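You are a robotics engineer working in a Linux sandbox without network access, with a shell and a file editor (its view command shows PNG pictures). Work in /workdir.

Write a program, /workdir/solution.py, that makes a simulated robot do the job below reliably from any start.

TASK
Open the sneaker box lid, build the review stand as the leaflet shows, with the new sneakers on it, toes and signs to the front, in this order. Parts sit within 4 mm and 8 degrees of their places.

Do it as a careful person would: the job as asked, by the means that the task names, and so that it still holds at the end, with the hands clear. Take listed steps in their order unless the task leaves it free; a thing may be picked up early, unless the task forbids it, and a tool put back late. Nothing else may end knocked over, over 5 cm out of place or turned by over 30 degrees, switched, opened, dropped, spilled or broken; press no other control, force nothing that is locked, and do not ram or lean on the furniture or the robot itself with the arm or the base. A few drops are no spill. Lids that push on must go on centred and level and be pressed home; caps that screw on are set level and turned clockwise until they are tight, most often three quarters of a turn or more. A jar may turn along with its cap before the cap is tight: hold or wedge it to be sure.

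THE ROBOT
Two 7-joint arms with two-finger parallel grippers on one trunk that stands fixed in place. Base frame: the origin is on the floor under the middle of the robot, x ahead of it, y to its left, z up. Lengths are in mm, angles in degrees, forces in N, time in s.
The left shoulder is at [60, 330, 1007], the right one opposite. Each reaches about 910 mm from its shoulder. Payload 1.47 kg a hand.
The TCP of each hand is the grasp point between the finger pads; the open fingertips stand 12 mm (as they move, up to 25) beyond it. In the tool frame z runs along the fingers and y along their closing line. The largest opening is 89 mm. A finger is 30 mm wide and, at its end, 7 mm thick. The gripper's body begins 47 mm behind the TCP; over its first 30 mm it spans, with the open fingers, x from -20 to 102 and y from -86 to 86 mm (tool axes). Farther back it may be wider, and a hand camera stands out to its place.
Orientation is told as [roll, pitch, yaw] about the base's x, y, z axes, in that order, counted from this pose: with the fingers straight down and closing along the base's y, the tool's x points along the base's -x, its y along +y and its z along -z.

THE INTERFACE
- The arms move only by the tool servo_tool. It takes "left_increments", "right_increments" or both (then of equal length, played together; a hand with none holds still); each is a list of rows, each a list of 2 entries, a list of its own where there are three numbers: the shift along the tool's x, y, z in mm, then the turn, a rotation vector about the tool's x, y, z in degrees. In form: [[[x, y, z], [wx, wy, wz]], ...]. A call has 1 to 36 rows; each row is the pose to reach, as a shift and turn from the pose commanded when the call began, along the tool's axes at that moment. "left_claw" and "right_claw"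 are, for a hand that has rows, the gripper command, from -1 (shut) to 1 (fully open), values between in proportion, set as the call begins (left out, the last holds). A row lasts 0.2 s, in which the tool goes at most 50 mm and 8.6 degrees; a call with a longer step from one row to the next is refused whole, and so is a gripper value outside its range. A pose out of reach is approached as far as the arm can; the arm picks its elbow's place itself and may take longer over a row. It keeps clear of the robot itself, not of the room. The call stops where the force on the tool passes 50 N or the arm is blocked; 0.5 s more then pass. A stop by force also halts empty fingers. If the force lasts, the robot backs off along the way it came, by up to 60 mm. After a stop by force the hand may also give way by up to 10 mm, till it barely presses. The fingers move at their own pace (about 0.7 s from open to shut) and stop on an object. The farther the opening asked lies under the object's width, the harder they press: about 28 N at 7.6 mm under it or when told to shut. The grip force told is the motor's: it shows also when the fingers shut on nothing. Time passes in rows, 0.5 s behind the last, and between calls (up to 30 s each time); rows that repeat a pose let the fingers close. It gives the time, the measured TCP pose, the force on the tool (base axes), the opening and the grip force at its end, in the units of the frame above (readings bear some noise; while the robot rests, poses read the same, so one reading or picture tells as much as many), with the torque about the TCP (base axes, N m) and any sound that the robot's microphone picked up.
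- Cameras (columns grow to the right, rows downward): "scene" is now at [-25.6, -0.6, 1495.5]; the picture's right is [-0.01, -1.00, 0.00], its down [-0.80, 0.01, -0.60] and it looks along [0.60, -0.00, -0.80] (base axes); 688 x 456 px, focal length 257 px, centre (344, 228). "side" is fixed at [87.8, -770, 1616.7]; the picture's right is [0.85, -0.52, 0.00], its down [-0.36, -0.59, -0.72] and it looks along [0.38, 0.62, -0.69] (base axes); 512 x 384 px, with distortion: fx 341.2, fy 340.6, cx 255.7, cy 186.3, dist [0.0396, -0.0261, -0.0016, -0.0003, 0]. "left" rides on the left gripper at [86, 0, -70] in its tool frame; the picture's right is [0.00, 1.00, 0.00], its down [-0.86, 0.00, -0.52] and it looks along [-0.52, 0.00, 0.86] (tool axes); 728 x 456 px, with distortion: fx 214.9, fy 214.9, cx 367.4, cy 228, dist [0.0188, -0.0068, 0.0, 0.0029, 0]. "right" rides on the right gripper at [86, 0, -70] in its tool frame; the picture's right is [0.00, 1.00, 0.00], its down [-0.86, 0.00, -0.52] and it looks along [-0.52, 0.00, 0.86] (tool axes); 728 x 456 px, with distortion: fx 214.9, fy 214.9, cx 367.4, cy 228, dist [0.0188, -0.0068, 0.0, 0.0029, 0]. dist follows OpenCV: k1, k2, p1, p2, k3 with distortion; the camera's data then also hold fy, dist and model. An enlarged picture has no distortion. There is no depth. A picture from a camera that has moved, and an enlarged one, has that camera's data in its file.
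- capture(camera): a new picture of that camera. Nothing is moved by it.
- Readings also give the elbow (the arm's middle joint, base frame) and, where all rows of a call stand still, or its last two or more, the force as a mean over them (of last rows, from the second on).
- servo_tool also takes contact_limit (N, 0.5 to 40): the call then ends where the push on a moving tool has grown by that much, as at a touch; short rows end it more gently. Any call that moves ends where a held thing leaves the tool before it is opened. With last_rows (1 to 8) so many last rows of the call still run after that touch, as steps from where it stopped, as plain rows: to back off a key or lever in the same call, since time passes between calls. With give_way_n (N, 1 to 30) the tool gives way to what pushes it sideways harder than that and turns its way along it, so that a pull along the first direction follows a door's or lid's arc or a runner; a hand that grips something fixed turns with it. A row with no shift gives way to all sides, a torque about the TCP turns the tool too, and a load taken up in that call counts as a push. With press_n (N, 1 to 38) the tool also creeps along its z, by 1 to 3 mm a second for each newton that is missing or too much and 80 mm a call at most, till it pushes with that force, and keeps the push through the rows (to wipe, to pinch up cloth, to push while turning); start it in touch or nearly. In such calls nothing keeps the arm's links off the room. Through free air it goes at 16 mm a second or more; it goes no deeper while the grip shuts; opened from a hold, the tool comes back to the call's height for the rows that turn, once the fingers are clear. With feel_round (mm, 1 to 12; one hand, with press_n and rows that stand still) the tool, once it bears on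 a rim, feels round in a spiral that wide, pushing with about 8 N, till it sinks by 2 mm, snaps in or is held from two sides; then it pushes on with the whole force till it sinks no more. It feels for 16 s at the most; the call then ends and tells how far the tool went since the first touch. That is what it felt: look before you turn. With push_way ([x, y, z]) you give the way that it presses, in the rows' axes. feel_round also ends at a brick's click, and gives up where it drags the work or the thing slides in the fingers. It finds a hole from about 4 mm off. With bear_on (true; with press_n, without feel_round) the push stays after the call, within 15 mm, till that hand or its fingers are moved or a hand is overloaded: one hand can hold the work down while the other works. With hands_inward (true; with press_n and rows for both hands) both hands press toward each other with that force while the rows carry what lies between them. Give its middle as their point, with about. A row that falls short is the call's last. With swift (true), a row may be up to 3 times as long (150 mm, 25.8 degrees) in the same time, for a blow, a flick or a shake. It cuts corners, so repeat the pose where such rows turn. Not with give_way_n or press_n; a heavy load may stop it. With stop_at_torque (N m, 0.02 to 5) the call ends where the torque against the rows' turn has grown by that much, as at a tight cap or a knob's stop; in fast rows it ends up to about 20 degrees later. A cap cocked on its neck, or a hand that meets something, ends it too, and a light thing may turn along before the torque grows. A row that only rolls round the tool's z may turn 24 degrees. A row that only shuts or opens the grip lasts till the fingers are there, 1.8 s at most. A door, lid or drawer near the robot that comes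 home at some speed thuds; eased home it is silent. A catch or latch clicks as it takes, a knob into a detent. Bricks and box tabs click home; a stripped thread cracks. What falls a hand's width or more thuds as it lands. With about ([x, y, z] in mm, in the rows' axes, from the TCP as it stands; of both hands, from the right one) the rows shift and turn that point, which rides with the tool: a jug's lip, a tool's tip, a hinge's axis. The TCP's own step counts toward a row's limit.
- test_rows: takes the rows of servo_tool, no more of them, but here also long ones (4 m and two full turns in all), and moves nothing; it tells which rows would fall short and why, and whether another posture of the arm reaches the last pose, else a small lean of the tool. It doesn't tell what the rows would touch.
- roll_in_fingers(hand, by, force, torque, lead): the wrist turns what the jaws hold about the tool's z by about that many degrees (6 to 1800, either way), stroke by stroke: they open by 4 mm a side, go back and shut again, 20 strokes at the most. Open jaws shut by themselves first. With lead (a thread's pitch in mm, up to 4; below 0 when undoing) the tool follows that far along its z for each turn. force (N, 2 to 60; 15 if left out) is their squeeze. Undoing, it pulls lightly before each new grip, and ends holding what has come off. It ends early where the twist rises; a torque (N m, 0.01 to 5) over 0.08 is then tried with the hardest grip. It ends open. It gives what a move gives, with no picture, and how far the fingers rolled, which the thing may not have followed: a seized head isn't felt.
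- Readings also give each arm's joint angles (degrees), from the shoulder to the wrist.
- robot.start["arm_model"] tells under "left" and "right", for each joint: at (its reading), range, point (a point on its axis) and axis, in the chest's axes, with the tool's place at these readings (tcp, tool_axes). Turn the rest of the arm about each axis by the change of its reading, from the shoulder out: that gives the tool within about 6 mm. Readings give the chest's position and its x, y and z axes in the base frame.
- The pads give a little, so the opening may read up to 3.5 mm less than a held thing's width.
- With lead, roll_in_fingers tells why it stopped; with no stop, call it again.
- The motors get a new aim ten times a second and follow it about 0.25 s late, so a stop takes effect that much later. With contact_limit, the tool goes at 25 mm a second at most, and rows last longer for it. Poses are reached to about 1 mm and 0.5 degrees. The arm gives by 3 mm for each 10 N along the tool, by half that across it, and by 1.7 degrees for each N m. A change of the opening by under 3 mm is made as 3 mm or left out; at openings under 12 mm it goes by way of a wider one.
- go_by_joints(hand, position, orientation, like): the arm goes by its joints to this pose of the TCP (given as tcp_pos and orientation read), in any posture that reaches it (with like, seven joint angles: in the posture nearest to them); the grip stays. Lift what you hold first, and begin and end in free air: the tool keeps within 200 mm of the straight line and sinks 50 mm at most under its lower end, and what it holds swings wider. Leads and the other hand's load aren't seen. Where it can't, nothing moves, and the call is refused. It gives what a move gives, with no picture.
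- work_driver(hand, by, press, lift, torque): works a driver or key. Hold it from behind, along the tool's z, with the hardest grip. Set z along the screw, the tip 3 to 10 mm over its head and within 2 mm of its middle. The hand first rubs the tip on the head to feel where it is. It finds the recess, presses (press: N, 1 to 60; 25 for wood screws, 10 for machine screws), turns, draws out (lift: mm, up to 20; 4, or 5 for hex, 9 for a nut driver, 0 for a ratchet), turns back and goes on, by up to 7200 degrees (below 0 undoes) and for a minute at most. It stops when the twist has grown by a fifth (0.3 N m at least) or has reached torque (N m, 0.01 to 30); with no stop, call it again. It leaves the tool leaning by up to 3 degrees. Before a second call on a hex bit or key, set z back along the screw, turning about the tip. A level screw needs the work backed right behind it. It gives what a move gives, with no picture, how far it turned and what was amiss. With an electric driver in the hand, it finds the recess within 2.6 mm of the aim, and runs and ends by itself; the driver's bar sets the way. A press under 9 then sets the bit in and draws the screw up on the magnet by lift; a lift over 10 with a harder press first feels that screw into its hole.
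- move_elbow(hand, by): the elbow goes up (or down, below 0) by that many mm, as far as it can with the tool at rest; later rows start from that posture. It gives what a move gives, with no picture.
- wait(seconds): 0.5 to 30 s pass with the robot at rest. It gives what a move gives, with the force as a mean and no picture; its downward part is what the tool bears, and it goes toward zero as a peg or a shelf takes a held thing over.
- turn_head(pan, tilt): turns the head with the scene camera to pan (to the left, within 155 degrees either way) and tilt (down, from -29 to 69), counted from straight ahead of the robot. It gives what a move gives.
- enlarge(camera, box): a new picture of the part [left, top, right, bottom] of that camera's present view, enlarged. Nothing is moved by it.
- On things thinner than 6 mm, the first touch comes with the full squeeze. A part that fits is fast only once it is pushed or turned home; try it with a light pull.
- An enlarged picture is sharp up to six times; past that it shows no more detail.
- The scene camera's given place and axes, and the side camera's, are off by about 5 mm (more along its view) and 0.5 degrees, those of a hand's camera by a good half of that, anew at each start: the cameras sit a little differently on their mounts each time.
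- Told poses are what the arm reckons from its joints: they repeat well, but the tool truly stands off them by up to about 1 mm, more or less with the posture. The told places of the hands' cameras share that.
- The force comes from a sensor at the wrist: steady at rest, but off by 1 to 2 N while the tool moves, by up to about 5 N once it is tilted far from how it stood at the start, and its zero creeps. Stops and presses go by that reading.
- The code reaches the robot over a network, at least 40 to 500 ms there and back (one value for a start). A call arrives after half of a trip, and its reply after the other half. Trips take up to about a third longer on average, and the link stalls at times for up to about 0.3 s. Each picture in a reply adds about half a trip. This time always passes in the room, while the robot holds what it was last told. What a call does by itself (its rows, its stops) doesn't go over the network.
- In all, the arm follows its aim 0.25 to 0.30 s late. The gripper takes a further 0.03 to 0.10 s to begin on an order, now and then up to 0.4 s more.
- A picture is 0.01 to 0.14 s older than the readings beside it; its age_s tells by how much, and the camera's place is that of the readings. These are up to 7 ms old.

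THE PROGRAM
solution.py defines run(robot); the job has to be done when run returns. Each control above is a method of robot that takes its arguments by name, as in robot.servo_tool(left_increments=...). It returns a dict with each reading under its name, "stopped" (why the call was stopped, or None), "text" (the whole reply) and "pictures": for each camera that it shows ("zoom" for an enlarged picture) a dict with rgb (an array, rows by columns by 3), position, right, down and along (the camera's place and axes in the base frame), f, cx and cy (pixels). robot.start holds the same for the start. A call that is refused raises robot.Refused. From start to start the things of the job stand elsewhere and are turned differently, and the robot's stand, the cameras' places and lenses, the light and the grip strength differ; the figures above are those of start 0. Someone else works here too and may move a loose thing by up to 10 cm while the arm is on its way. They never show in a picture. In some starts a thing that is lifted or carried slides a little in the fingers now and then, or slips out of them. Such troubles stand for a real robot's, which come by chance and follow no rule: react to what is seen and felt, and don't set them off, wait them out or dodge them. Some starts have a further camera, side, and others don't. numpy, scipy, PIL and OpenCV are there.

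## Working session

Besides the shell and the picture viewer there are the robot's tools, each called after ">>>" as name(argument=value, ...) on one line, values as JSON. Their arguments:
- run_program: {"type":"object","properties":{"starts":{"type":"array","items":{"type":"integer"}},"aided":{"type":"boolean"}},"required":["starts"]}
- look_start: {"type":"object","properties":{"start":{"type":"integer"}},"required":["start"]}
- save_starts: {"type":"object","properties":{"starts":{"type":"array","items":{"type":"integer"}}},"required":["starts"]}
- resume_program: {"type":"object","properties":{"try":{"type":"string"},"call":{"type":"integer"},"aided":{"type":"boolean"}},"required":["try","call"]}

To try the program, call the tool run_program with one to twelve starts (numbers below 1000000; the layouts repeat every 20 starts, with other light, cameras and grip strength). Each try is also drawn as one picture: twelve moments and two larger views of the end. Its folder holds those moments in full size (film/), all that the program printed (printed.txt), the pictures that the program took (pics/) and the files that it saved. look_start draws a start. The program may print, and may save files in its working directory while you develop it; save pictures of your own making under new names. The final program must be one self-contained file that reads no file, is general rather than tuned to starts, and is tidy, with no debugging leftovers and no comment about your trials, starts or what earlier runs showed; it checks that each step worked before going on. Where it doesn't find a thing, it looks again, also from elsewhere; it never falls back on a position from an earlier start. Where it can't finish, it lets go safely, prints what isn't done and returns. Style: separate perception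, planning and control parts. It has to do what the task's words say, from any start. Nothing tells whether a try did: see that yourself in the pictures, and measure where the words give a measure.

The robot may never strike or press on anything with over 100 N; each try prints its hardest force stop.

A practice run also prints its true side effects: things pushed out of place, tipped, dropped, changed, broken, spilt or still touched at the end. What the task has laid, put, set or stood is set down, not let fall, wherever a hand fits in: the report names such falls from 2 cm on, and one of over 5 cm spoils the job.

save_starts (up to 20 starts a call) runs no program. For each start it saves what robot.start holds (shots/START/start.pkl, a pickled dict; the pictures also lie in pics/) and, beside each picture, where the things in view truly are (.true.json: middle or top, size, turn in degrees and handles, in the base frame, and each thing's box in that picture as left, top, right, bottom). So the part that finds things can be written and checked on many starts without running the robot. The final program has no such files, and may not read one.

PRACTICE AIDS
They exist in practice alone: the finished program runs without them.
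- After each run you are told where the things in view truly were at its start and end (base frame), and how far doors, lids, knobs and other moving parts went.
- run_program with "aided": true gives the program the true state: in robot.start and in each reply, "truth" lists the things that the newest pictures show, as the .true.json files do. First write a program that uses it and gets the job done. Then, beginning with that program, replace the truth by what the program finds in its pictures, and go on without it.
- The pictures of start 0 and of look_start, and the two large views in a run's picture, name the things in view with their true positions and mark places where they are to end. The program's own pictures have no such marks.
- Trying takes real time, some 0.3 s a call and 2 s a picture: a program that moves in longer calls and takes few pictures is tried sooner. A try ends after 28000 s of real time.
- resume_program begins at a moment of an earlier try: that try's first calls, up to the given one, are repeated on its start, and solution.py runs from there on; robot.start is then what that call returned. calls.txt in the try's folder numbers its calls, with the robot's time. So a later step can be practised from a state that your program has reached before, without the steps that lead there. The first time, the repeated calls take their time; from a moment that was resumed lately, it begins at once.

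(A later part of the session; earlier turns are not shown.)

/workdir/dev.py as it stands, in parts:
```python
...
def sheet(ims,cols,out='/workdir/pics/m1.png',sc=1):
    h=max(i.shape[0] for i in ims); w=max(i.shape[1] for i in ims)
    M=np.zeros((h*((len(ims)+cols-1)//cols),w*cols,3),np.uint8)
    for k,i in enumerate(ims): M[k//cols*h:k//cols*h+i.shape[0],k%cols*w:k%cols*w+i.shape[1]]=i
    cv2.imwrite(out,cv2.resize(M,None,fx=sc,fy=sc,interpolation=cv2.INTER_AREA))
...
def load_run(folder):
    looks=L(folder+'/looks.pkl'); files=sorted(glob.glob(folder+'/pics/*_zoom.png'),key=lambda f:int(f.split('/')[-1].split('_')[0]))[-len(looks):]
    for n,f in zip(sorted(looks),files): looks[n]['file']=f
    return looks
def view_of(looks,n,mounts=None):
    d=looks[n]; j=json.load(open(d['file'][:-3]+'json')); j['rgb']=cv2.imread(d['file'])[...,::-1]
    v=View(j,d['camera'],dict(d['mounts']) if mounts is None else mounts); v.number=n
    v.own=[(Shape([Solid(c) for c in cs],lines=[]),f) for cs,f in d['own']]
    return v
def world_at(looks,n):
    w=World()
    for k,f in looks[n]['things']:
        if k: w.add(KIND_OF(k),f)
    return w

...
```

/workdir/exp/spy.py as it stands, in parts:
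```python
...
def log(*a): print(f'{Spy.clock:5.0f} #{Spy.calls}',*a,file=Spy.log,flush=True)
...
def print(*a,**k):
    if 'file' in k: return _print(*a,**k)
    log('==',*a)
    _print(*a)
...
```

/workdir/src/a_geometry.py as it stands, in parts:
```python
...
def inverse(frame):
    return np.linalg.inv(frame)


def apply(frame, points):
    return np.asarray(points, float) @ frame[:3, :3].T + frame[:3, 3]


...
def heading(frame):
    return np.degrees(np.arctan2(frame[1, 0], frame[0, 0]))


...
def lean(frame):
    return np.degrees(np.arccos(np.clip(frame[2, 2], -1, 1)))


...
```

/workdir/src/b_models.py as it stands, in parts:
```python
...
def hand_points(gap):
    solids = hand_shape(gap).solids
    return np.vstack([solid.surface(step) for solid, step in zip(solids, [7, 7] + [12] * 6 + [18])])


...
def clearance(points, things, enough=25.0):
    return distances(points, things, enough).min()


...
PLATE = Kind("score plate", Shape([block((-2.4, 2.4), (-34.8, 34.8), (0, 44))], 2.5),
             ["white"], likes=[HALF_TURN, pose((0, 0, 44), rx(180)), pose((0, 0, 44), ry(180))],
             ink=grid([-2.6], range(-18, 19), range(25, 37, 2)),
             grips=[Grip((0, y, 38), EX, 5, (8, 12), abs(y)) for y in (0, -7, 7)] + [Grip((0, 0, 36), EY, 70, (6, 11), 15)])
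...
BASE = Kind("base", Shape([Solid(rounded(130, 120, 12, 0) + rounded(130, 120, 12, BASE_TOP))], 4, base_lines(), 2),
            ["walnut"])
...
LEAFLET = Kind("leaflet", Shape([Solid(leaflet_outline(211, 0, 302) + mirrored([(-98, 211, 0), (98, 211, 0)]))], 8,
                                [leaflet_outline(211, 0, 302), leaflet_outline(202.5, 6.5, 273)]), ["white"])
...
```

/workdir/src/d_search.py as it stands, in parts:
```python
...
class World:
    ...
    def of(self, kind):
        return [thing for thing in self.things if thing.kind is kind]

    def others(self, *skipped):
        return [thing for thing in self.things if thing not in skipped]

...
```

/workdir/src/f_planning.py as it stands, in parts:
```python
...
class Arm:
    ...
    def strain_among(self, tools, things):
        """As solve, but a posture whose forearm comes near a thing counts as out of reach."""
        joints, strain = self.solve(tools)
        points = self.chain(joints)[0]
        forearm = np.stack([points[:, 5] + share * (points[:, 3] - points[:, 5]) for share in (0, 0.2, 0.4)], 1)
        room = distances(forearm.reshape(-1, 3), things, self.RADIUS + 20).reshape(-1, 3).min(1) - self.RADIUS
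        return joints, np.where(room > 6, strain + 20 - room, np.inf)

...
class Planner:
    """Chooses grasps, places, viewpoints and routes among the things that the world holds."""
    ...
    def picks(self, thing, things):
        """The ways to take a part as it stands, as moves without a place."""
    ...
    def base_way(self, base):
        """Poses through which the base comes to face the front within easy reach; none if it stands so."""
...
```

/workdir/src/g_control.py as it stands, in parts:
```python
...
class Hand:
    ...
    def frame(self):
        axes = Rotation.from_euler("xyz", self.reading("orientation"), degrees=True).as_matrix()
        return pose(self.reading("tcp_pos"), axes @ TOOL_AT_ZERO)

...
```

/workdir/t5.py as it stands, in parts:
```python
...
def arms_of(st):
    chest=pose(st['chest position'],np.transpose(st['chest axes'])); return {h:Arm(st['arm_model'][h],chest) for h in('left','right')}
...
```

>>> run_program(starts=[63,65,69,70,75,76,78], aided=true)

```text
start 63: the program ran to its end; ended at 1234 s after 749 calls; force stops 0; side effects: none; picture: runs/028_start63/film.png
truly, at the start (base frame, mm): sneaker box lid middle [645.0, 271.0, 831.0], turned to -0.0 degrees (shut 0.0, open 165.0); stand base middle [645.0, -10.0, 728.0], turned -90.0 degrees; short stand post middle [685.0, -187.0, 741.0], turned 106.0 degrees; short stand post middle [834.0, -309.0, 735.0], turned -55.0 degrees; heel rest middle [630.0, -235.0, 735.0], turned -90.0 degrees; toe rest middle [501.0, -235.0, 732.0], turned 83.0 degrees; long stand post middle [763.0, -290.0, 761.0], turned -90.0 degrees; long stand post middle [763.0, -340.0, 761.0], turned -90.0 degrees; heel rest middle [650.0, -475.0, 735.0], turned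 86.0 degrees; toe rest middle [524.0, -408.0, 732.0], turned -80.0 degrees; sign mast middle [763.0, -440.0, 811.0], turned -90.0 degrees; title sign middle [701.0, -275.0, 749.0], turned -90.0 degrees; score plate middle [697.0, -435.0, 738.0], turned -90.0 degrees
truly, at the end (base frame, mm): sneaker box lid middle [647.0, 511.0, 872.0], turned to 165.0 degrees (shut 0.0, open 165.0); stand base middle [606.0, -10.0, 728.0], turned -90.0 degrees; short stand post middle [704.0, 52.0, 747.0], turned -180.0 degrees; short stand post middle [571.0, 52.0, 747.0], turned 0.0 degrees; heel rest middle [707.0, 52.0, 776.0], turned -90.0 degrees; toe rest middle [571.0, -72.0, 813.0], turned -90.0 degrees; right trail sneaker middle [605.0, 50.0, 826.0], turned -180.0 degrees; long stand post middle [572.0, -72.0, 767.0], turned 0.0 degrees; long stand post middle [704.0, -72.0, 767.0], turned 0.0 degrees; heel rest middle [707.0, -72.0, 816.0], turned -90.0 degrees; toe rest middle [571.0, 52.0, 773.0], turned -90.0 degrees; left trail sneaker middle [605.0, -72.0, 866.0], turned -180.0 degrees; sign mast middle [713.0, -10.0, 817.0], turned -90.0 degrees; title sign middle [713.0, -10.0, 930.0], turned -89.0 degrees; score plate middle [498.0, -10.0, 744.0], turned -90.0 degrees
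truly, parts that move: sneaker box lid turns from 0 (shut) to 165 (open) degrees: -0 at the start, -0 to 165 on the way, 165 at the end
trying to place the title sign: it does not go in
trying to place the title sign: it does not go in
trying to place the title sign: it does not go in
trying to place the title sign: it does not go in
trying to place the title sign: it does not go in
done: the box is open and the stand is built
clock 1234.3 calls 749 looks 211 cpu 156

start 65: the program ran to its end; ended at 664 s after 400 calls; force stops 0; side effects: none; picture: runs/028_start65/film.png
truly, at the start (base frame, mm): sneaker box lid middle [595.0, 171.0, 831.0], turned to -0.0 degrees (shut 0.0, open 165.0); stand base middle [557.0, -93.0, 728.0], turned -167.0 degrees; short stand post middle [818.0, -336.0, 735.0], turned -86.0 degrees; short stand post middle [793.0, -516.0, 735.0], turned -40.0 degrees; heel rest middle [580.0, -335.0, 735.0], turned -90.0 degrees; toe rest middle [490.0, -340.0, 732.0], turned -90.0 degrees; long stand post middle [713.0, -390.0, 761.0], turned -90.0 degrees; long stand post middle [713.0, -440.0, 761.0], turned -90.0 degrees; heel rest middle [580.0, -562.0, 735.0], turned -73.0 degrees; toe rest middle [454.0, -470.0, 732.0], turned 59.0 degrees; sign mast middle [713.0, -540.0, 811.0], turned -90.0 degrees; title sign middle [651.0, -375.0, 749.0], turned -90.0 degrees; score plate middle [647.0, -535.0, 738.0], turned -90.0 degrees
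truly, at the end (base frame, mm): sneaker box lid middle [597.0, 411.0, 872.0], turned to 165.0 degrees (shut 0.0, open 165.0); stand base middle [555.0, -107.0, 728.0], turned -92.0 degrees; short stand post middle [524.0, -44.0, 747.0], turned -2.0 degrees; short stand post middle [655.0, -49.0, 747.0], turned 88.0 degrees; heel rest middle [654.0, -173.0, 816.0], turned -92.0 degrees; toe rest middle [524.0, -44.0, 773.0], turned -93.0 degrees; right trail sneaker middle [557.0, -46.0, 826.0], turned 178.0 degrees; long stand post middle [650.0, -173.0, 767.0], turned -92.0 degrees; long stand post middle [518.0, -167.0, 767.0], turned -92.0 degrees; heel rest middle [659.0, -49.0, 776.0], turned -92.0 degrees; toe rest middle [518.0, -167.0, 813.0], turned -93.0 degrees; left trail sneaker middle [551.0, -169.0, 866.0], turned 179.0 degrees; sign mast middle [663.0, -111.0, 817.0], turned -2.0 degrees; title sign middle [663.0, -111.0, 930.0], turned -93.0 degrees; score plate middle [447.0, -103.0, 744.0], turned -92.0 degrees
truly, parts that move: sneaker box lid turns from 0 (shut) to 165 (open) degrees: -0 at the start, -0 to 165 on the way, 165 at the end; right long carton flap turns from 0 (shut) to 160 (open) degrees: 0 at the start, 0 to 0 on the way, 0 at the end
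done: the box is open and the stand is built
clock 663.5 calls 400 looks 93 cpu 104

start 69: the program ran to its end; ended at 737 s after 406 calls; force stops 0; side effects: none; picture: runs/028_start69/film.png
truly, at the start (base frame, mm): sneaker box lid middle [545.0, 271.0, 831.0], turned to -0.0 degrees (shut 0.0, open 165.0); stand base middle [545.0, -10.0, 728.0], turned -90.0 degrees; short stand post middle [762.0, -278.0, 735.0], turned 42.0 degrees; short stand post middle [602.0, -373.0, 741.0], turned 12.0 degrees; heel rest middle [531.0, -235.0, 735.0], turned -90.0 degrees; toe rest middle [445.0, -275.0, 732.0], turned -81.0 degrees; long stand post middle [663.0, -290.0, 761.0], turned -90.0 degrees; long stand post middle [663.0, -340.0, 761.0], turned -90.0 degrees; heel rest middle [530.0, -515.0, 733.0], turned 44.0 degrees; toe rest middle [479.0, -392.0, 732.0], turned -144.0 degrees; sign mast middle [663.0, -440.0, 811.0], turned -90.0 degrees; title sign middle [601.0, -275.0, 749.0], turned -90.0 degrees; score plate middle [597.0, -435.0, 738.0], turned -90.0 degrees
truly, at the end (base frame, mm): sneaker box lid middle [546.0, 511.0, 872.0], turned to 165.0 degrees (shut 0.0, open 165.0); stand base middle [545.0, -10.0, 728.0], turned -90.0 degrees; short stand post middle [643.0, 52.0, 747.0], turned 90.0 degrees; short stand post middle [511.0, 52.0, 747.0], turned 90.0 degrees; heel rest middle [647.0, 52.0, 776.0], turned -90.0 degrees; toe rest middle [511.0, -72.0, 813.0], turned -90.0 degrees; right trail sneaker middle [544.0, 52.0, 826.0], turned 180.0 degrees; long stand post middle [643.0, -72.0, 767.0], turned -90.0 degrees; long stand post middle [511.0, -72.0, 767.0], turned -90.0 degrees; heel rest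 middle [647.0, -72.0, 816.0], turned -90.0 degrees; toe rest middle [511.0, 52.0, 773.0], turned -90.0 degrees; left trail sneaker middle [543.0, -72.0, 866.0], turned 180.0 degrees; sign mast middle [653.0, -10.0, 817.0], turned 90.0 degrees; title sign middle [653.0, -10.0, 930.0], turned -90.0 degrees; score plate middle [437.0, -10.0, 744.0], turned -90.0 degrees; sneaker box middle [545.0, 286.0, 775.0], turned -90.0 degrees
truly, parts that move: sneaker box lid turns from 0 (shut) to 165 (open) degrees: -0 at the start, -0 to 165 on the way, 165 at the end; left long carton flap turns from 0 (shut) to 160 (open) degrees: 0 at the start, 0 to 0 on the way, 0 at the end
trying to place the front short post: the short post slipped out
done: the box is open and the stand is built
clock 736.8 calls 406 looks 100 cpu 116

start 70: the program ran to its end; ended at 686 s after 386 calls; force stops 0; side effects: none; picture: runs/028_start70/film.png
truly, at the start (base frame, mm): sneaker box lid middle [645.0, 321.0, 831.0], turned to -0.0 degrees (shut 0.0, open 165.0); stand base middle [608.0, 4.0, 728.0], turned 93.0 degrees; short stand post middle [833.0, -188.0, 735.0], turned 52.0 degrees; short stand post middle [760.0, -433.0, 741.0], turned 52.0 degrees; heel rest middle [630.0, -185.0, 735.0], turned -90.0 degrees; toe rest middle [552.0, -220.0, 732.0], turned -107.0 degrees; long stand post middle [763.0, -240.0, 761.0], turned -90.0 degrees; long stand post middle [763.0, -290.0, 761.0], turned -90.0 degrees; heel rest middle [630.0, -315.0, 735.0], turned -90.0 degrees; toe rest middle [532.0, -396.0, 732.0], turned -138.0 degrees; sign mast middle [763.0, -390.0, 811.0], turned -90.0 degrees; title sign middle [701.0, -225.0, 749.0],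 turned -90.0 degrees; score plate middle [697.0, -385.0, 738.0], turned -90.0 degrees
truly, at the end (base frame, mm): sneaker box lid middle [647.0, 562.0, 872.0], turned to 165.0 degrees (shut 0.0, open 165.0); stand base middle [608.0, 4.0, 728.0], turned 93.0 degrees; short stand post middle [645.0, -56.0, 747.0], turned -177.0 degrees; short stand post middle [513.0, -63.0, 747.0], turned 93.0 degrees; heel rest middle [503.0, 60.0, 816.0], turned 93.0 degrees; toe rest middle [639.0, 67.0, 813.0], turned -87.0 degrees; right trail sneaker middle [612.0, -56.0, 826.0], turned 4.0 degrees; long stand post middle [507.0, 61.0, 767.0], turned -87.0 degrees; long stand post middle [639.0, 68.0, 767.0], turned -87.0 degrees; heel rest middle [509.0, -63.0, 776.0], turned 93.0 degrees; toe rest middle [645.0, -56.0, 773.0], turned -87.0 degrees; left trail sneaker middle [605.0, 66.0, 866.0], turned 3.0 degrees; sign mast middle [500.0, -2.0, 817.0], turned 3.0 degrees; title sign middle [500.0, -2.0, 930.0], turned 93.0 degrees; score plate middle [716.0, 9.0, 744.0], turned 93.0 degrees; sneaker box middle [645.0, 337.0, 775.0], turned -91.0 degrees
truly, parts that move: sneaker box lid turns from 0 (shut) to 165 (open) degrees: -0 at the start, -0 to 165 on the way, 165 at the end; left long carton flap turns from 0 (shut) to 160 (open) degrees: 0 at the start, 0 to 0 on the way, 0 at the end
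trying to turn the base to the front: no hand can lead the base
trying to turn the base to the front: no hand can lead the base
trying to turn the base to the front: no hand can lead the base
trying to turn the base to the front: no hand can lead the base
trying to turn the base to the front: no hand can lead the base
trying to turn the base to the front: no hand can lead the base
trying to turn the base to the front: no hand can lead the base
trying to turn the base to the front: no hand can lead the base
done: the box is open and the stand is built
clock 685.9 calls 386 looks 97 cpu 115

start 75: the program ran to its end; ended at 377 s after 183 calls; force stops 0; side effects: none; picture: runs/028_start75/film.png
truly, at the start (base frame, mm): sneaker box lid middle [582.0, 273.0, 831.0], turned to -0.0 degrees (shut 0.0, open 165.0); stand base middle [570.0, -46.0, 728.0], turned -91.0 degrees; short stand post middle [805.0, -270.0, 735.0], turned -38.0 degrees; short stand post middle [760.0, -457.0, 718.0], turned -111.0 degrees; heel rest middle [569.0, -233.0, 735.0], turned -90.0 degrees; toe rest middle [479.0, -238.0, 732.0], turned -90.0 degrees; long stand post middle [702.0, -287.0, 761.0], turned -90.0 degrees; long stand post middle [702.0, -337.0, 761.0], turned -90.0 degrees; heel rest middle [589.0, -511.0, 733.0], turned 81.0 degrees; toe rest middle [488.0, -407.0, 732.0], turned 83.0 degrees; sign mast middle [703.0, -437.0, 811.0], turned -90.0 degrees; title sign middle [640.0, -273.0, 749.0], turned -90.0 degrees; score plate middle [637.0, -433.0, 738.0], turned -90.0 degrees
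truly, at the end (base frame, mm): sneaker box lid middle [583.0, 516.0, 872.0], turned to 165.0 degrees (shut 0.0, open 165.0); stand base middle [570.0, -46.0, 728.0], turned -91.0 degrees; short stand post middle [805.0, -270.0, 735.0], turned -38.0 degrees; short stand post middle [760.0, -457.0, 718.0], turned 77.0 degrees; heel rest middle [569.0, -230.0, 735.0], turned -88.0 degrees; toe rest middle [479.0, -238.0, 732.0], turned -90.0 degrees; right trail sneaker middle [583.0, 343.0, 763.0], turned 180.0 degrees; long stand post middle [702.0, -287.0, 761.0], turned -90.0 degrees; long stand post middle [702.0, -337.0, 761.0], turned -90.0 degrees; heel rest middle [589.0, -511.0, 733.0], turned 81.0 degrees; toe rest middle [489.0, -407.0, 732.0], turned 83.0 degrees; left trail sneaker middle [582.0, 240.0, 763.0], turned 180.0 degrees; sign mast middle [703.0, -437.0, 811.0], turned -90.0 degrees; title sign middle [640.0, -273.0, 749.0], turned -90.0 degrees; score plate middle [563.0, -308.0, 718.0], turned -95.0 degrees; sneaker box middle [582.0, 292.0, 775.0], turned -90.0 degrees
truly, parts that move: sneaker box lid turns from 0 (shut) to 165 (open) degrees: -0 at the start, -0 to 165 on the way, 165 at the end
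trying to place the score plate: the score plate slipped out
trying to place the score plate: no grasp fits
trying to place the score plate: no grasp fits
trying to place the score plate: no grasp fits
trying to place the score plate: no grasp fits
trying to place the score plate: no grasp fits
trying to place the score plate: no grasp fits
trying to place the score plate: no grasp fits
trying to place the score plate: no grasp fits
trying to place the score plate: no grasp fits
trying to place the score plate: no grasp fits
trying to place the score plate: no grasp fits
given up: could not place the score plate
not done: the score plate, the rear short post, the front short post, the rear long post, the front long post, the right heel rest, the left heel rest, the right toe rest, the left toe rest, the right sneaker, the left sneaker, the mast, the title sign
clock 376.6 calls 183 looks 67 cpu 145

start 76: the program ran to its end; ended at 1182 s after 445 calls; force stops 0; side effects: none; picture: runs/028_start76/film.png
truly, at the start (base frame, mm): sneaker box lid middle [495.0, 271.0, 831.0], turned to -0.0 degrees (shut 0.0, open 165.0); stand base middle [491.0, -41.0, 728.0], turned 91.0 degrees; short stand post middle [624.0, -186.0, 741.0], turned -19.0 degrees; short stand post middle [357.0, -472.0, 741.0], turned 51.0 degrees; heel rest middle [481.0, -235.0, 735.0], turned -90.0 degrees; toe rest middle [390.0, -240.0, 732.0], turned -90.0 degrees; long stand post middle [613.0, -290.0, 761.0], turned -90.0 degrees; long stand post middle [613.0, -340.0, 761.0], turned -90.0 degrees; heel rest middle [470.0, -457.0, 735.0], turned -168.0 degrees; toe rest middle [390.0, -380.0, 732.0], turned -90.0 degrees; sign mast middle [613.0, -440.0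, 811.0], turned -90.0 degrees; title sign middle [551.0, -275.0, 749.0], turned -90.0 degrees; score plate middle [547.0, -435.0, 738.0], turned -90.0 degrees
truly, at the end (base frame, mm): sneaker box lid middle [503.0, 509.0, 872.0], turned to 165.0 degrees (shut 0.0, open 165.0); stand base middle [475.0, -12.0, 728.0], turned -92.0 degrees; short stand post middle [575.0, 47.0, 747.0], turned -92.0 degrees; short stand post middle [443.0, 51.0, 747.0], turned -2.0 degrees; heel rest middle [579.0, 47.0, 776.0], turned -92.0 degrees; toe rest middle [443.0, 51.0, 773.0], turned -92.0 degrees; right trail sneaker middle [477.0, 49.0, 826.0], turned 178.0 degrees; long stand post middle [571.0, -77.0, 767.0], turned -92.0 degrees; long stand post middle [439.0, -73.0, 767.0], turned -92.0 degrees; heel rest middle [575.0, -77.0, 816.0], turned -92.0 degrees; toe rest middle [439.0, -73.0, 813.0], turned -92.0 degrees; left trail sneaker middle [576.0, 239.0, 827.0], turned 179.0 degrees; sign mast middle [613.0, -440.0, 811.0], turned -90.0 degrees; title sign middle [551.0, -275.0, 749.0], turned -90.0 degrees; score plate middle [367.0, -8.0, 744.0], turned -92.0 degrees; sneaker box middle [510.0, 284.0, 775.0], turned -88.0 degrees
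truly, parts that move: sneaker box lid turns from 0 (shut) to 165 (open) degrees: -0 at the start, -0 to 165 on the way, 165 at the end
trying to place the left sneaker: the left sneaker slipped out
given up: a left sneaker is not to be seen
not done: the left sneaker, the mast, the title sign
clock 1182.0 calls 445 looks 122 cpu 1847

start 78: the program ran to its end; ended at 733 s after 419 calls; force stops 0; side effects: none; picture: runs/028_start78/film.png
truly, at the start (base frame, mm): sneaker box lid middle [575.0, 325.0, 831.0], turned to -0.0 degrees (shut 0.0, open 165.0); stand base middle [574.0, 44.0, 728.0], turned -90.0 degrees; short stand post middle [781.0, -233.0, 735.0], turned -7.0 degrees; short stand post middle [752.0, -253.0, 718.0], turned 91.0 degrees; heel rest middle [560.0, -181.0, 735.0], turned -90.0 degrees; toe rest middle [450.0, -183.0, 732.0], turned -26.0 degrees; long stand post middle [692.0, -236.0, 761.0], turned -90.0 degrees; long stand post middle [692.0, -286.0, 761.0], turned -90.0 degrees; heel rest middle [560.0, -311.0, 735.0], turned -90.0 degrees; toe rest middle [478.0, -357.0, 732.0], turned 65.0 degrees; sign mast middle [692.0, -386.0, 811.0], turned -90.0 degrees; title sign middle [630.0, -221.0, 749.0], turned -90.0 degrees; score plate middle [626.0, -381.0, 738.0], turned -90.0 degrees
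truly, at the end (base frame, mm): sneaker box lid middle [576.0, 565.0, 872.0], turned to 165.0 degrees (shut 0.0, open 165.0); stand base middle [575.0, 44.0, 728.0], turned -90.0 degrees; short stand post middle [673.0, 106.0, 747.0], turned 0.0 degrees; short stand post middle [541.0, 106.0, 747.0], turned -180.0 degrees; heel rest middle [676.0, 106.0, 776.0], turned -90.0 degrees; toe rest middle [540.0, -18.0, 813.0], turned -90.0 degrees; right trail sneaker middle [574.0, 104.0, 826.0], turned -180.0 degrees; long stand post middle [540.0, -18.0, 767.0], turned -90.0 degrees; long stand post middle [673.0, -18.0, 767.0], turned 90.0 degrees; heel rest middle [676.0, -18.0, 816.0], turned -90.0 degrees; toe rest middle [540.0, 106.0, 773.0], turned 90.0 degrees; left trail sneaker middle [573.0, -20.0, 866.0], turned -179.0 degrees; sign mast middle [683.0, 44.0, 817.0], turned -90.0 degrees; title sign middle [683.0, 44.0, 930.0], turned -90.0 degrees; score plate middle [467.0, 45.0, 744.0], turned -90.0 degrees; sneaker box middle [575.0, 340.0, 775.0], turned -90.0 degrees
truly, parts that move: sneaker box lid turns from 0 (shut) to 165 (open) degrees: -0 at the start, -0 to 165 on the way, 165 at the end; left long carton flap turns from 0 (shut) to 160 (open) degrees: 0 at the start, 0 to 0 on the way, 0 at the end
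trying to place the left toe rest: it is not seen to sit right
done: the box is open and the stand is built
clock 732.8 calls 419 looks 100 cpu 118
```

```bash
cd /workdir
grep -n "title sign" runs/028_start63/log.txt | sed -n 3,6p | cut -c1-170; L=$(grep -n "MOVE ('title" runs/028_start63/log.txt | head -1 | cut -d: -f1); sed -n "$((L-8)),$((L+30))p" runs/028_start63/log.txt | cut -c1-200
```

```text
231:  668 #371 MOVE ('title sign', 'right', 29, 'direct', 'tilt 45>45 w8 at [ 701.3 -275.2  749.5] margin 2.5')
232:  675 #375   track title sign [375] True 0.80 n147 [0.6 0.2] ERR[-0.1  0.2  0.5] yaw-0 tilt 0.0/0
250:  758 #430 == trying to place the title sign: it does not go in
256:  775 #440 MOVE ('title sign', 'right', 28, 'direct', 'tilt 45>45 w8 at [ 536.3 -380.7  749.5] margin 2.5')
  659 #364     down  [ 0.9 -9.4 18.5] [ 0.1 -0.3  0.5]
  660 #365   SOUND 0.5
  665 #367     servo_tool stopped in row 15 (right hand): the force on the tool changed by as much as was asked; the commanded pose now   
  665 #367     down  [0.6 0.3 0.3] [ 0.1 -0.1  0.9]
  665 #367   let_down [0.6 0.3 0.3] 16.0
  668 #371   track base [370] True 0.80 n82 [0.7 0.1] ERR[ 0.5 -0.6  0. ] yaw0 tilt 0.0/0
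  668 #371   seated mast [370, 371] True 0.80/0.83 n233 [0.  0.1 0. ] [ 0.2 -0.1 -0.5] ERR[ 1.4 -0.4  0. ] yaw-0 tilt 0.2/0 
  668 #371 == placed mast
  668 #371 MOVE ('title sign', 'right', 29, 'direct', 'tilt 45>45 w8 at [ 701.3 -275.2  749.5] margin 2.5')
  675 #375   track title sign [375] True 0.80 n147 [0.6 0.2] ERR[-0.1  0.2  0.5] yaw-0 tilt 0.0/0
  680 #378   pinch 8.0 [-0.  -0.2 -0.2] [-8. 55. -2. 73. 50. 70. 55.]
  687 #384   track base [383] False 0.51 n5 [0. 0.] ERR[ 0.5 -0.6  0. ] yaw0 tilt 0.0/0
  687 #384   tie 384 False 0.68 n39 by 0.0
  687 #384    detour 31
  702 #392   track base [388, 391, 392] True 0.76 n407 [0.4 0.3] ERR[ 0.2 -0.4  0. ] yaw-0 tilt 0.0/0
  705 #396   track base [395] False 0.51 n5 [0. 0.] ERR[ 0.2 -0.4  0. ] yaw-0 tilt 0.0/0
  705 #396   tie 396 False 0.67 n38 by 0.0
  705 #396    detour 32
  720 #404   track base [399, 403, 404] True 0.76 n406 [0.1 0. ] ERR[ 0.1 -0.5  0. ] yaw-0 tilt 0.0/0
  724 #409   track base [408] False 0.51 n5 [0. 0.] ERR[ 0.1 -0.5  0. ] yaw-0 tilt 0.0/0
  724 #409   tie 409 False 0.68 n39 by 0.0
  724 #409    detour 32
  739 #417   track base [412, 416, 417] True 0.75 n407 [0.1 0. ] ERR[ 0.1 -0.4  0. ] yaw0 tilt 0.0/0
  743 #421   track base [420] False 0.51 n5 [0. 0.] ERR[ 0.1 -0.4  0. ] yaw0 tilt 0.0/0
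  743 #421   tie 421 False 0.68 n39 by 0.0
  743 #421    detour 33
  758 #430   track base [425, 429, 430] True 0.77 n405 [0.2 0. ] ERR[ 0.1 -0.6  0. ] yaw-0 tilt 0.0/0
  758 #430 == trying to place the title sign: it does not go in
  758 #430 TASK free
  765 #436   hold [435, 436] 0.75 n238 [-0.   0.1 -0. ] [0.1 0.1 0.1] was ERR[-0.2  0.5 -0.3] yaw-0 tilt 0.3/0 now ERR[-0.3  0.5 -0.3] yaw-0 tilt 0.3/0
  772 #438     servo_tool stopped in row 17 (right hand): the force on the tool changed by as much as was asked; the commanded pose now   
  772 #438     down  [ 0.4 -0.7 -0.1] [ 0.  -0.3  1. ]
  772 #438   let_down [ 0.4 -0.7 -0.1] 8.0
  775 #440 MOVE ('title sign', 'right', 28, 'direct', 'tilt 45>45 w8 at [ 536.3 -380.7  749.5] margin 2.5')
  777 #444   track title sign [444] True 0.80 n149 [0.4 0.1] ERR[0.  0.6 0.5] yaw-0 tilt 0.0/0
  782 #447   pinch 8.0 [ 0.3  0.1 -0.1] [ -2.  36. -24. 110.  57.  74.  30.]
  790 #453   track base [452] False 0.51 n5 [0. 0.] ERR[ 0.1 -0.6  0. ] yaw-0 tilt 0.0/0
  790 #453   tie 453 False 0.67 n39 by 0.0
  790 #453    detour 33
```

```bash
cd /workdir && L=$(grep -n "MOVE ('score" runs/028_start75/log.txt | head -1 | cut -d: -f1); sed -n "$L,$((L+18))p" runs/028_start75/log.txt | cut -c1-190; echo ======; L=$(grep -n "MOVE ('left sn" runs/028_start76/log.txt | head -1 | cut -d: -f1); sed -n "$L,$((L+16))p" runs/028_start76/log.txt | cut -c1-190; echo =====; grep -B8 -A8 "slipped out" runs/028_start69/log.txt | cut -c1-170
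```

```text
  145 #70 MOVE ('score plate', 'right', 29, 'direct', 'tilt 15>15 w5 at [ 637.4 -435.2  738. ] margin 2.5')
  158 #76   track score plate [76] True 0.82 n102 [1.9 1.4] ERR[ 1.6 -0.7  0. ] yaw0 tilt 0.0/0
  163 #79   pinch 5.3 [-0.2  0.   0.1] [-16.  38.  14. 100. -33.  47. -72.]
  168 #82     servo_tool stopped in row 9 (right hand): the held thing left the tool; the commanded pose is now the measured one  
  168 #82 == trying to place the score plate: the score plate slipped out
  168 #82 TASK free
  171 #84 TASK find_lost
  179 #92   track base [88, 91, 92] True 0.73 n1524 [1.9 0.1] ERR[ 1.5 -0.3 -0. ] yaw-0 tilt 0.0/0
  189 #100   fits score plate [95, 99, 100] [0.76, 0.76, 0.76, 0.76, 0.42] [ 541.2 -307.3  718.4]
  189 #100   add score plate [ 541.2 -307.3  718.4] 177 ERR[ 0.1 -1.1  0.4] yaw-178 tilt 90.0/90
  189 #100 MOVE None
  189 #100 == trying to place the score plate: no grasp fits
  189 #100 TASK find_lost
  205 #108   fits score plate [104, 107, 108] [0.78, 0.78, 0.78, 0.78, 0.39] [ 585.2 -311.4  718.4]
  205 #108   add score plate [ 585.2 -311.4  718.4] 147 ERR[ 0.3 -1.5  0.4] yaw152 tilt 90.0/90
  205 #108 MOVE None
  205 #108 == trying to place the score plate: no grasp fits
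  205 #108 TASK find_lost
  222 #116   fits score plate [111, 115, 116] [0.77, 0.77, 0.77, 0.77, 0.4] [ 541.4 -307.5  718.4]
======
  655 #334 MOVE ('left sneaker', 'left', 12, 'direct', 'tilt 5>5 w8 at [494.1 237.5 764. ] margin 2.5')
  662 #338   track left sneaker [338] True 0.61 n316 [0.5 0. ] ERR[0.1 0.6 0. ] yaw-1 tilt 0.0/0
  668 #341   pinch 7.2 [ 0.2 -0.   0.2] [-17.  26.  27. 119. -27.  41.  23.]
  673 #344     servo_tool stopped in row 7 (left hand): the held thing left the tool; the commanded pose is now the measured one  
  673 #344 == trying to place the left sneaker: the left sneaker slipped out
  673 #344 TASK free
  677 #346 TASK find_lost
  691 #356   track base [352, 355, 356] True 0.72 n646 [1.7 0.1] ERR[0.7 0.4 0. ] yaw-0 tilt 0.0/0
  705 #365   fits open box [361, 364, 365] [0.56, 0.34, 0.25, 0.23] [509.7 282.2 716. ]
  705 #365   track open box [361, 364, 365] True 0.56 n1130 [15.2  2.1] 
  718 #373   fits left sneaker [368, 372, 373] [0.27, 0.24, 0.21, 0.2] [626.8 278.  796.5]
  718 #373   fits left sneaker [368, 372, 373] [0.28, 0.28, 0.27, 0.26] [612.3 266.7 810.2]
  753 #377   fits left sneaker [372, 376, 377] [0.33, 0.33, 0.31, 0.28] [617.6 261.  796.5]
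  753 #377   fits left sneaker [372, 376, 377] [0.34, 0.3, 0.3, 0.28] [617.5 271.2 751.6]
  788 #381   fits left sneaker [376, 380, 381] [0.39, 0.32, 0.31, 0.26] [617.6 256.3 796.5]
  788 #383   fits left sneaker [376, 380, 381] [0.36, 0.28, 0.28, 0.19] [608.8 233.4 805.5]
  847 #396   fits left sneaker [391, 395, 396] [0.15, 0.13, 0.1, 0.1] [758.5 -88.  710. ]
=====
  231 #103   let_down [ 0.8 -0.1 -0.8] 16.1
  234 #107   track base [106] True 0.78 n255 [0.6 0.1] ERR[ 0.8 -0.8  0. ] yaw0 tilt 0.0/0
  234 #107   seated rear short post [106, 107] True 0.77/0.79 n153 [ 0.2 -0.1 -0. ] [ 0.1  0.3 -0. ] ERR[ 1.1 -0.9 -0. ] yaw-0 tilt 0.3/0 
  234 #107 == placed rear short post
  234 #107 MOVE ('short post', 'right', 10, 'direct', 'tilt 0>0 w16 at [ 601.9 -373.9  741. ] margin 2.5')
  242 #111   track short post [111] True 0.90 n94 [1.  0.3] ERR[ 0.9 -0.5  0. ] yaw-0 tilt 0.0/0
  247 #114   pinch 16.1 [ 0.1 -0.3 -0.1] [-19.  31.  16. 110. -12.  40. -98.]
  249 #115     servo_tool stopped in row 8 (right hand): the held thing left the tool; the commanded pose is now the measured one  
  249 #115 == trying to place the front short post: the short post slipped out
  249 #115 TASK free
  252 #117 TASK find_lost
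  262 #125   fits short post [121, 124, 125] [0.8, 0.47, 0.46, 0.44, 0.42] [ 603.3 -378.9  716. ]
  262 #125   add short post [ 603.3 -378.9  716. ] 100 ERR[ 0.3 -0.9  0. ] yaw-2 tilt 0.0/0
  262 #125 TASK review
  278 #132   track base [128, 131] True 0.79 n844 [0.7 0.1] ERR[ 0.5 -0.1  0. ] yaw0 tilt 0.0/0
  278 #132   seated score plate [128, 131, 132] True 0.53/0.61 n236 [-4.5  0.5 -0.6] [-0.   5.8  0.1] ERR[-1.8  0.2 -0.7] yaw0 tilt 5.8/0 [0.24, -0.04, 0.0, 0.0]
  278 #132   seated rear short post [128, 131, 132] True 0.51/0.53 n245 [ 0.  -0.3  0. ] [ 0.3 -0.2  0.1] ERR[ 0.4 -0.5  0. ] yaw0 tilt 0.4/0 
```

View /workdir/runs/028_start76/film.png

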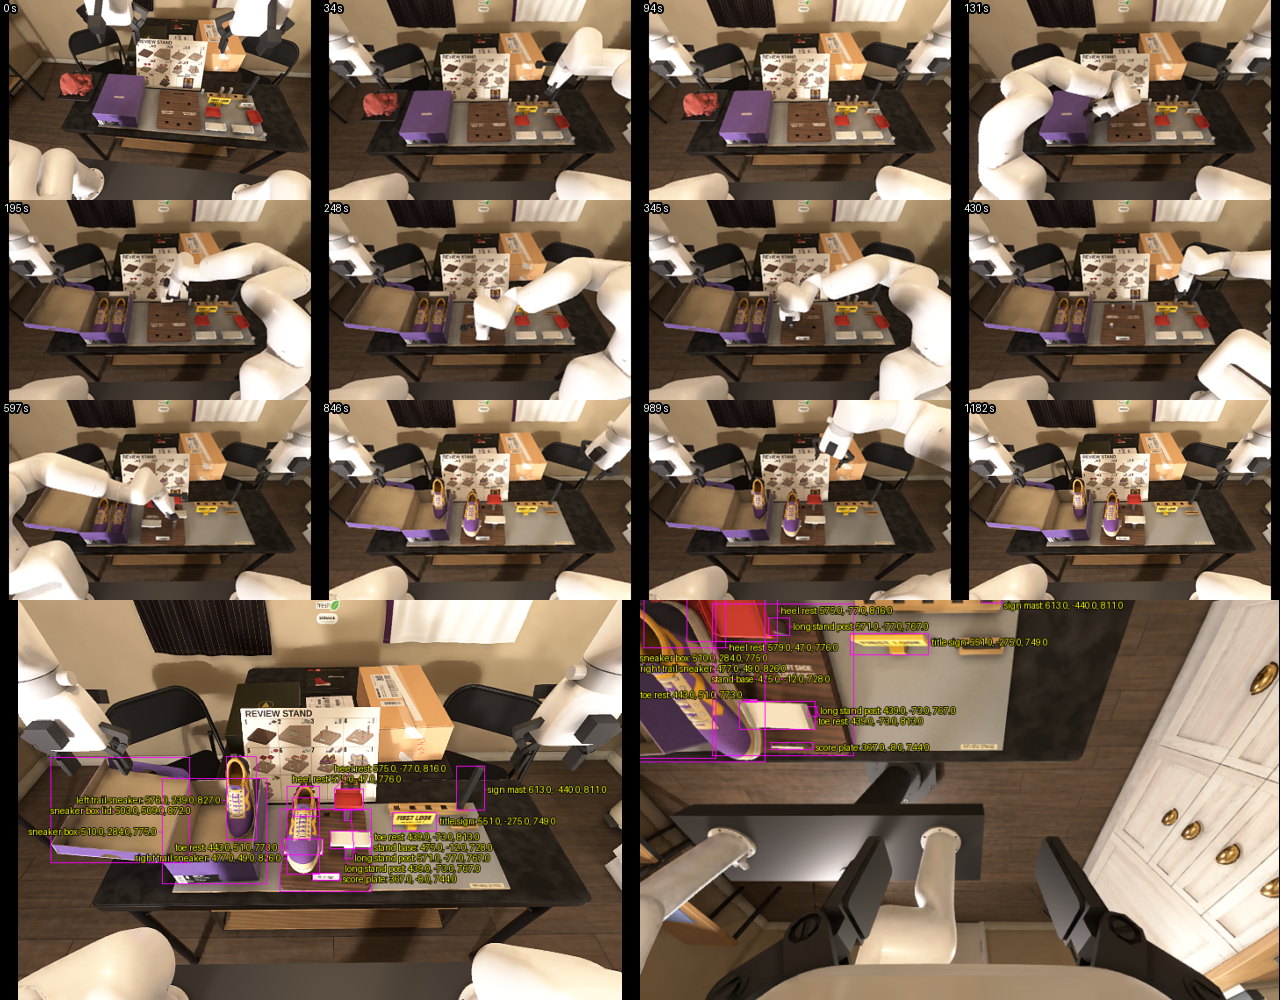

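```bash
cd /workdir && cat > t46.py <<'EOF'
# show looks: t46.py cols run:n run:n ...
from dev import *
import sys
ims=[];C={}
for a in sys.argv[2:]:
    r,n=a.split(':'); 
    if r not in C: C[r]=load_run('runs/'+r)
    ims.append(view_of(C[r],int(n)).rgb[...,::-1])
sheet(ims,int(sys.argv[1]),sc=.85)
EOF
python3 t46.py 2 028_start76:376 028_start76:380 028_start76:381 028_start75:99 028_start75:100 028_start75:104; python3 - <<'EOF'
import pickle
L=pickle.load(open('/workdir/runs/028_start76/looks.pkl','rb'))
for t in L[381]['truth']:
    if 'sneaker' in t['name']: print(t)
EOF
```

```text
{'name': 'sneaker box lid', 'centre': [503.0, 509.0, 872.0], 'handles': [[501.0, 594.0, 927.0], [361.0, 545.0, 915.0]], 'moves': 'turns', 'axis': [-1.0, -0.03, 0.0], 'pivot': [507.0, 392.0, 836.0], 'now': 165.0, 'shut_open': [0.0, 165.0]}
{'name': 'right trail sneaker', 'centre': [477.0, 49.0, 826.0], 'size': [248.0, 87.0, 89.0], 'yaw': 178.0, 'tilt': 0, 'foot_top_z': [782.0, 871.0]}
{'name': 'left trail sneaker', 'centre': [576.0, 239.0, 827.0], 'size': [248.0, 87.0, 89.0], 'yaw': 179.0, 'tilt': 46, 'foot_top_z': [706.0, 948.0]}
{'name': 'sneaker box', 'centre': [510.0, 284.0, 775.0], 'size': [216.0, 276.0, 119.0], 'yaw': -88.0, 'tilt': 0, 'foot_top_z': [716.0, 835.0]}
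```

View /workdir/pics/m1.png

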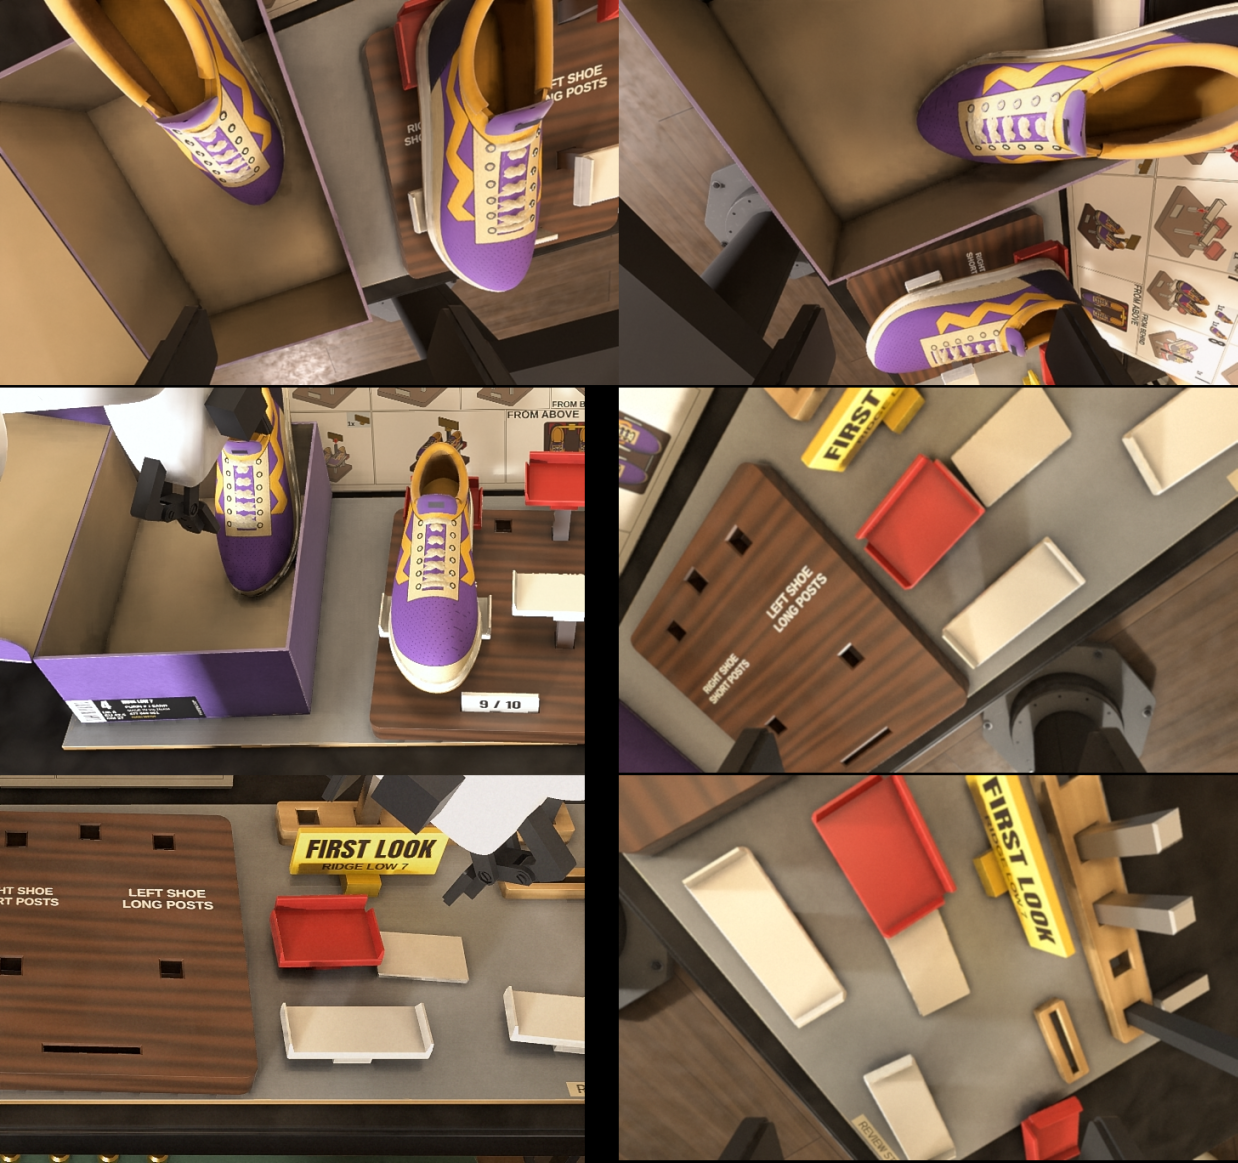

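```bash
cd /workdir
cat > t47.py <<'EOF'
from t5 import *
run,n=sys.argv[1],None
looks=load_run('runs/'+run); s=int(run.split('start')[1])%20
import re
for l in open(f'runs/{run}/log.txt'):
    if 'TASK face_front' in l: n=int(l.split('#')[1].split()[0]); break
n=min(k for k in looks if k>n); W=world_at(looks,n); A=arms_of(L(f'shots/{s}/start.pkl')); P=Planner(A,W)
base,plate=W.of(BASE)[0],W.of(PLATE)[0]; base.riders=[plate]
way=P.base_way(base); print(len(way),[(f[:2,3].round().tolist(),round(heading(f))) for f in way[::10]+way[-1:]],W.of(LEAFLET)[0].frame[:3,3])
things,seat=W.others(plate,base),inverse(base.frame)@plate.frame
st=list(range(0,len(way)-1,5))+[len(way)-1]
for p in P.picks(plate,W.others(plate)):
    if p.grasp.width<10 and p.grasp.dislike==0:
        tools=[way[k]@seat@p.grasp.tool for k in st]; j,sn=A[p.side].strain_among(tools,things)
        print(p.side,round(p.cost),'tilt',round(180-lean(tools[0])),sn.round()[:12],[round(clearance(apply(t,hand_points(p.grasp.opening)),things)) for t in tools[:8]],j[:4,6].round())
EOF
python3 t47.py 028_start70; grep -A14 "TASK face_front" runs/028_start76/log.txt | head -40 | cut -c1-150
```

```text
101 [([607.0, 8.0], -177), ([595.0, 44.0], -177), ([595.0, 44.0], -157), ([595.0, 44.0], -138), ([595.0, 44.0], -118), ([595.0, 44.0], -98), ([595.0, 44.0], -79), ([595.0, 44.0], -59), ([595.0, 44.0], -39), ([595.0, 44.0], -20), ([595.0, 44.0], 0), ([595.0, 44.0], 0)] [905.29  80.08 710.  ]
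  214 #91 TASK face_front
  218 #94   track base [94] True 0.68 n237 [0.4 0.2] ERR[0.5 1.1 0. ] yaw0 tilt 0.0/0
  226 #98   pinch 4.8 [-0.   0.3 -0.1] [ 32.  42.  -5.  90.   4.  50. 115.]
  262 #112   track base [107, 111, 112] True 0.71 n1368 [0.2 2.2] ERR[1.1 0.6 0. ] yaw-0 tilt 0.0/0
  262 #112 MOVE ('short post', 'right', 4, 'direct', 'tilt 0>0 w16 at [ 624.6 -186.4  741. ] margin 2.5')
  271 #116   track short post [116] True 0.89 n94 [0.7 0.8] ERR[-0.  -0.1  0. ] yaw-0 tilt 0.0/0
  277 #119   pinch 16.0 [0.1 0.3 0.1] [-12.  41.  31. 100. -27.  47.  51.]
  284 #124   track base [123] True 0.73 n218 [0.5 0. ] ERR[0.8 1.  0. ] yaw-0 tilt 0.0/0
  284 #124   hold [123, 124] 0.73 n77 [-1.1 -0.3  0.2] [-0.1  0.4 -0.1] was ERR[ 0.4 -0.7  0.2] yaw-0 tilt 0.1/0 now ERR[0.7 0.3 0.1] yaw-0 tilt 0.3/0
  291 #126     servo_tool stopped in row 17 (right hand): the force on the tool changed by as much as was asked; the commanded pose now   
  291 #126     down  [-9.   0.5 17.7] [0.4 0.  0.8]
  293 #127   SOUND -0.3
  298 #129     servo_tool stopped in row 14 (right hand): the force on the tool changed by as much as was asked; the commanded pose now   
  298 #129     down  [ 0.2  0.9 -0.1] [0.4 0.2 0.8]
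  298 #129   let_down [ 0.2  0.9 -0.1] 16.0
```

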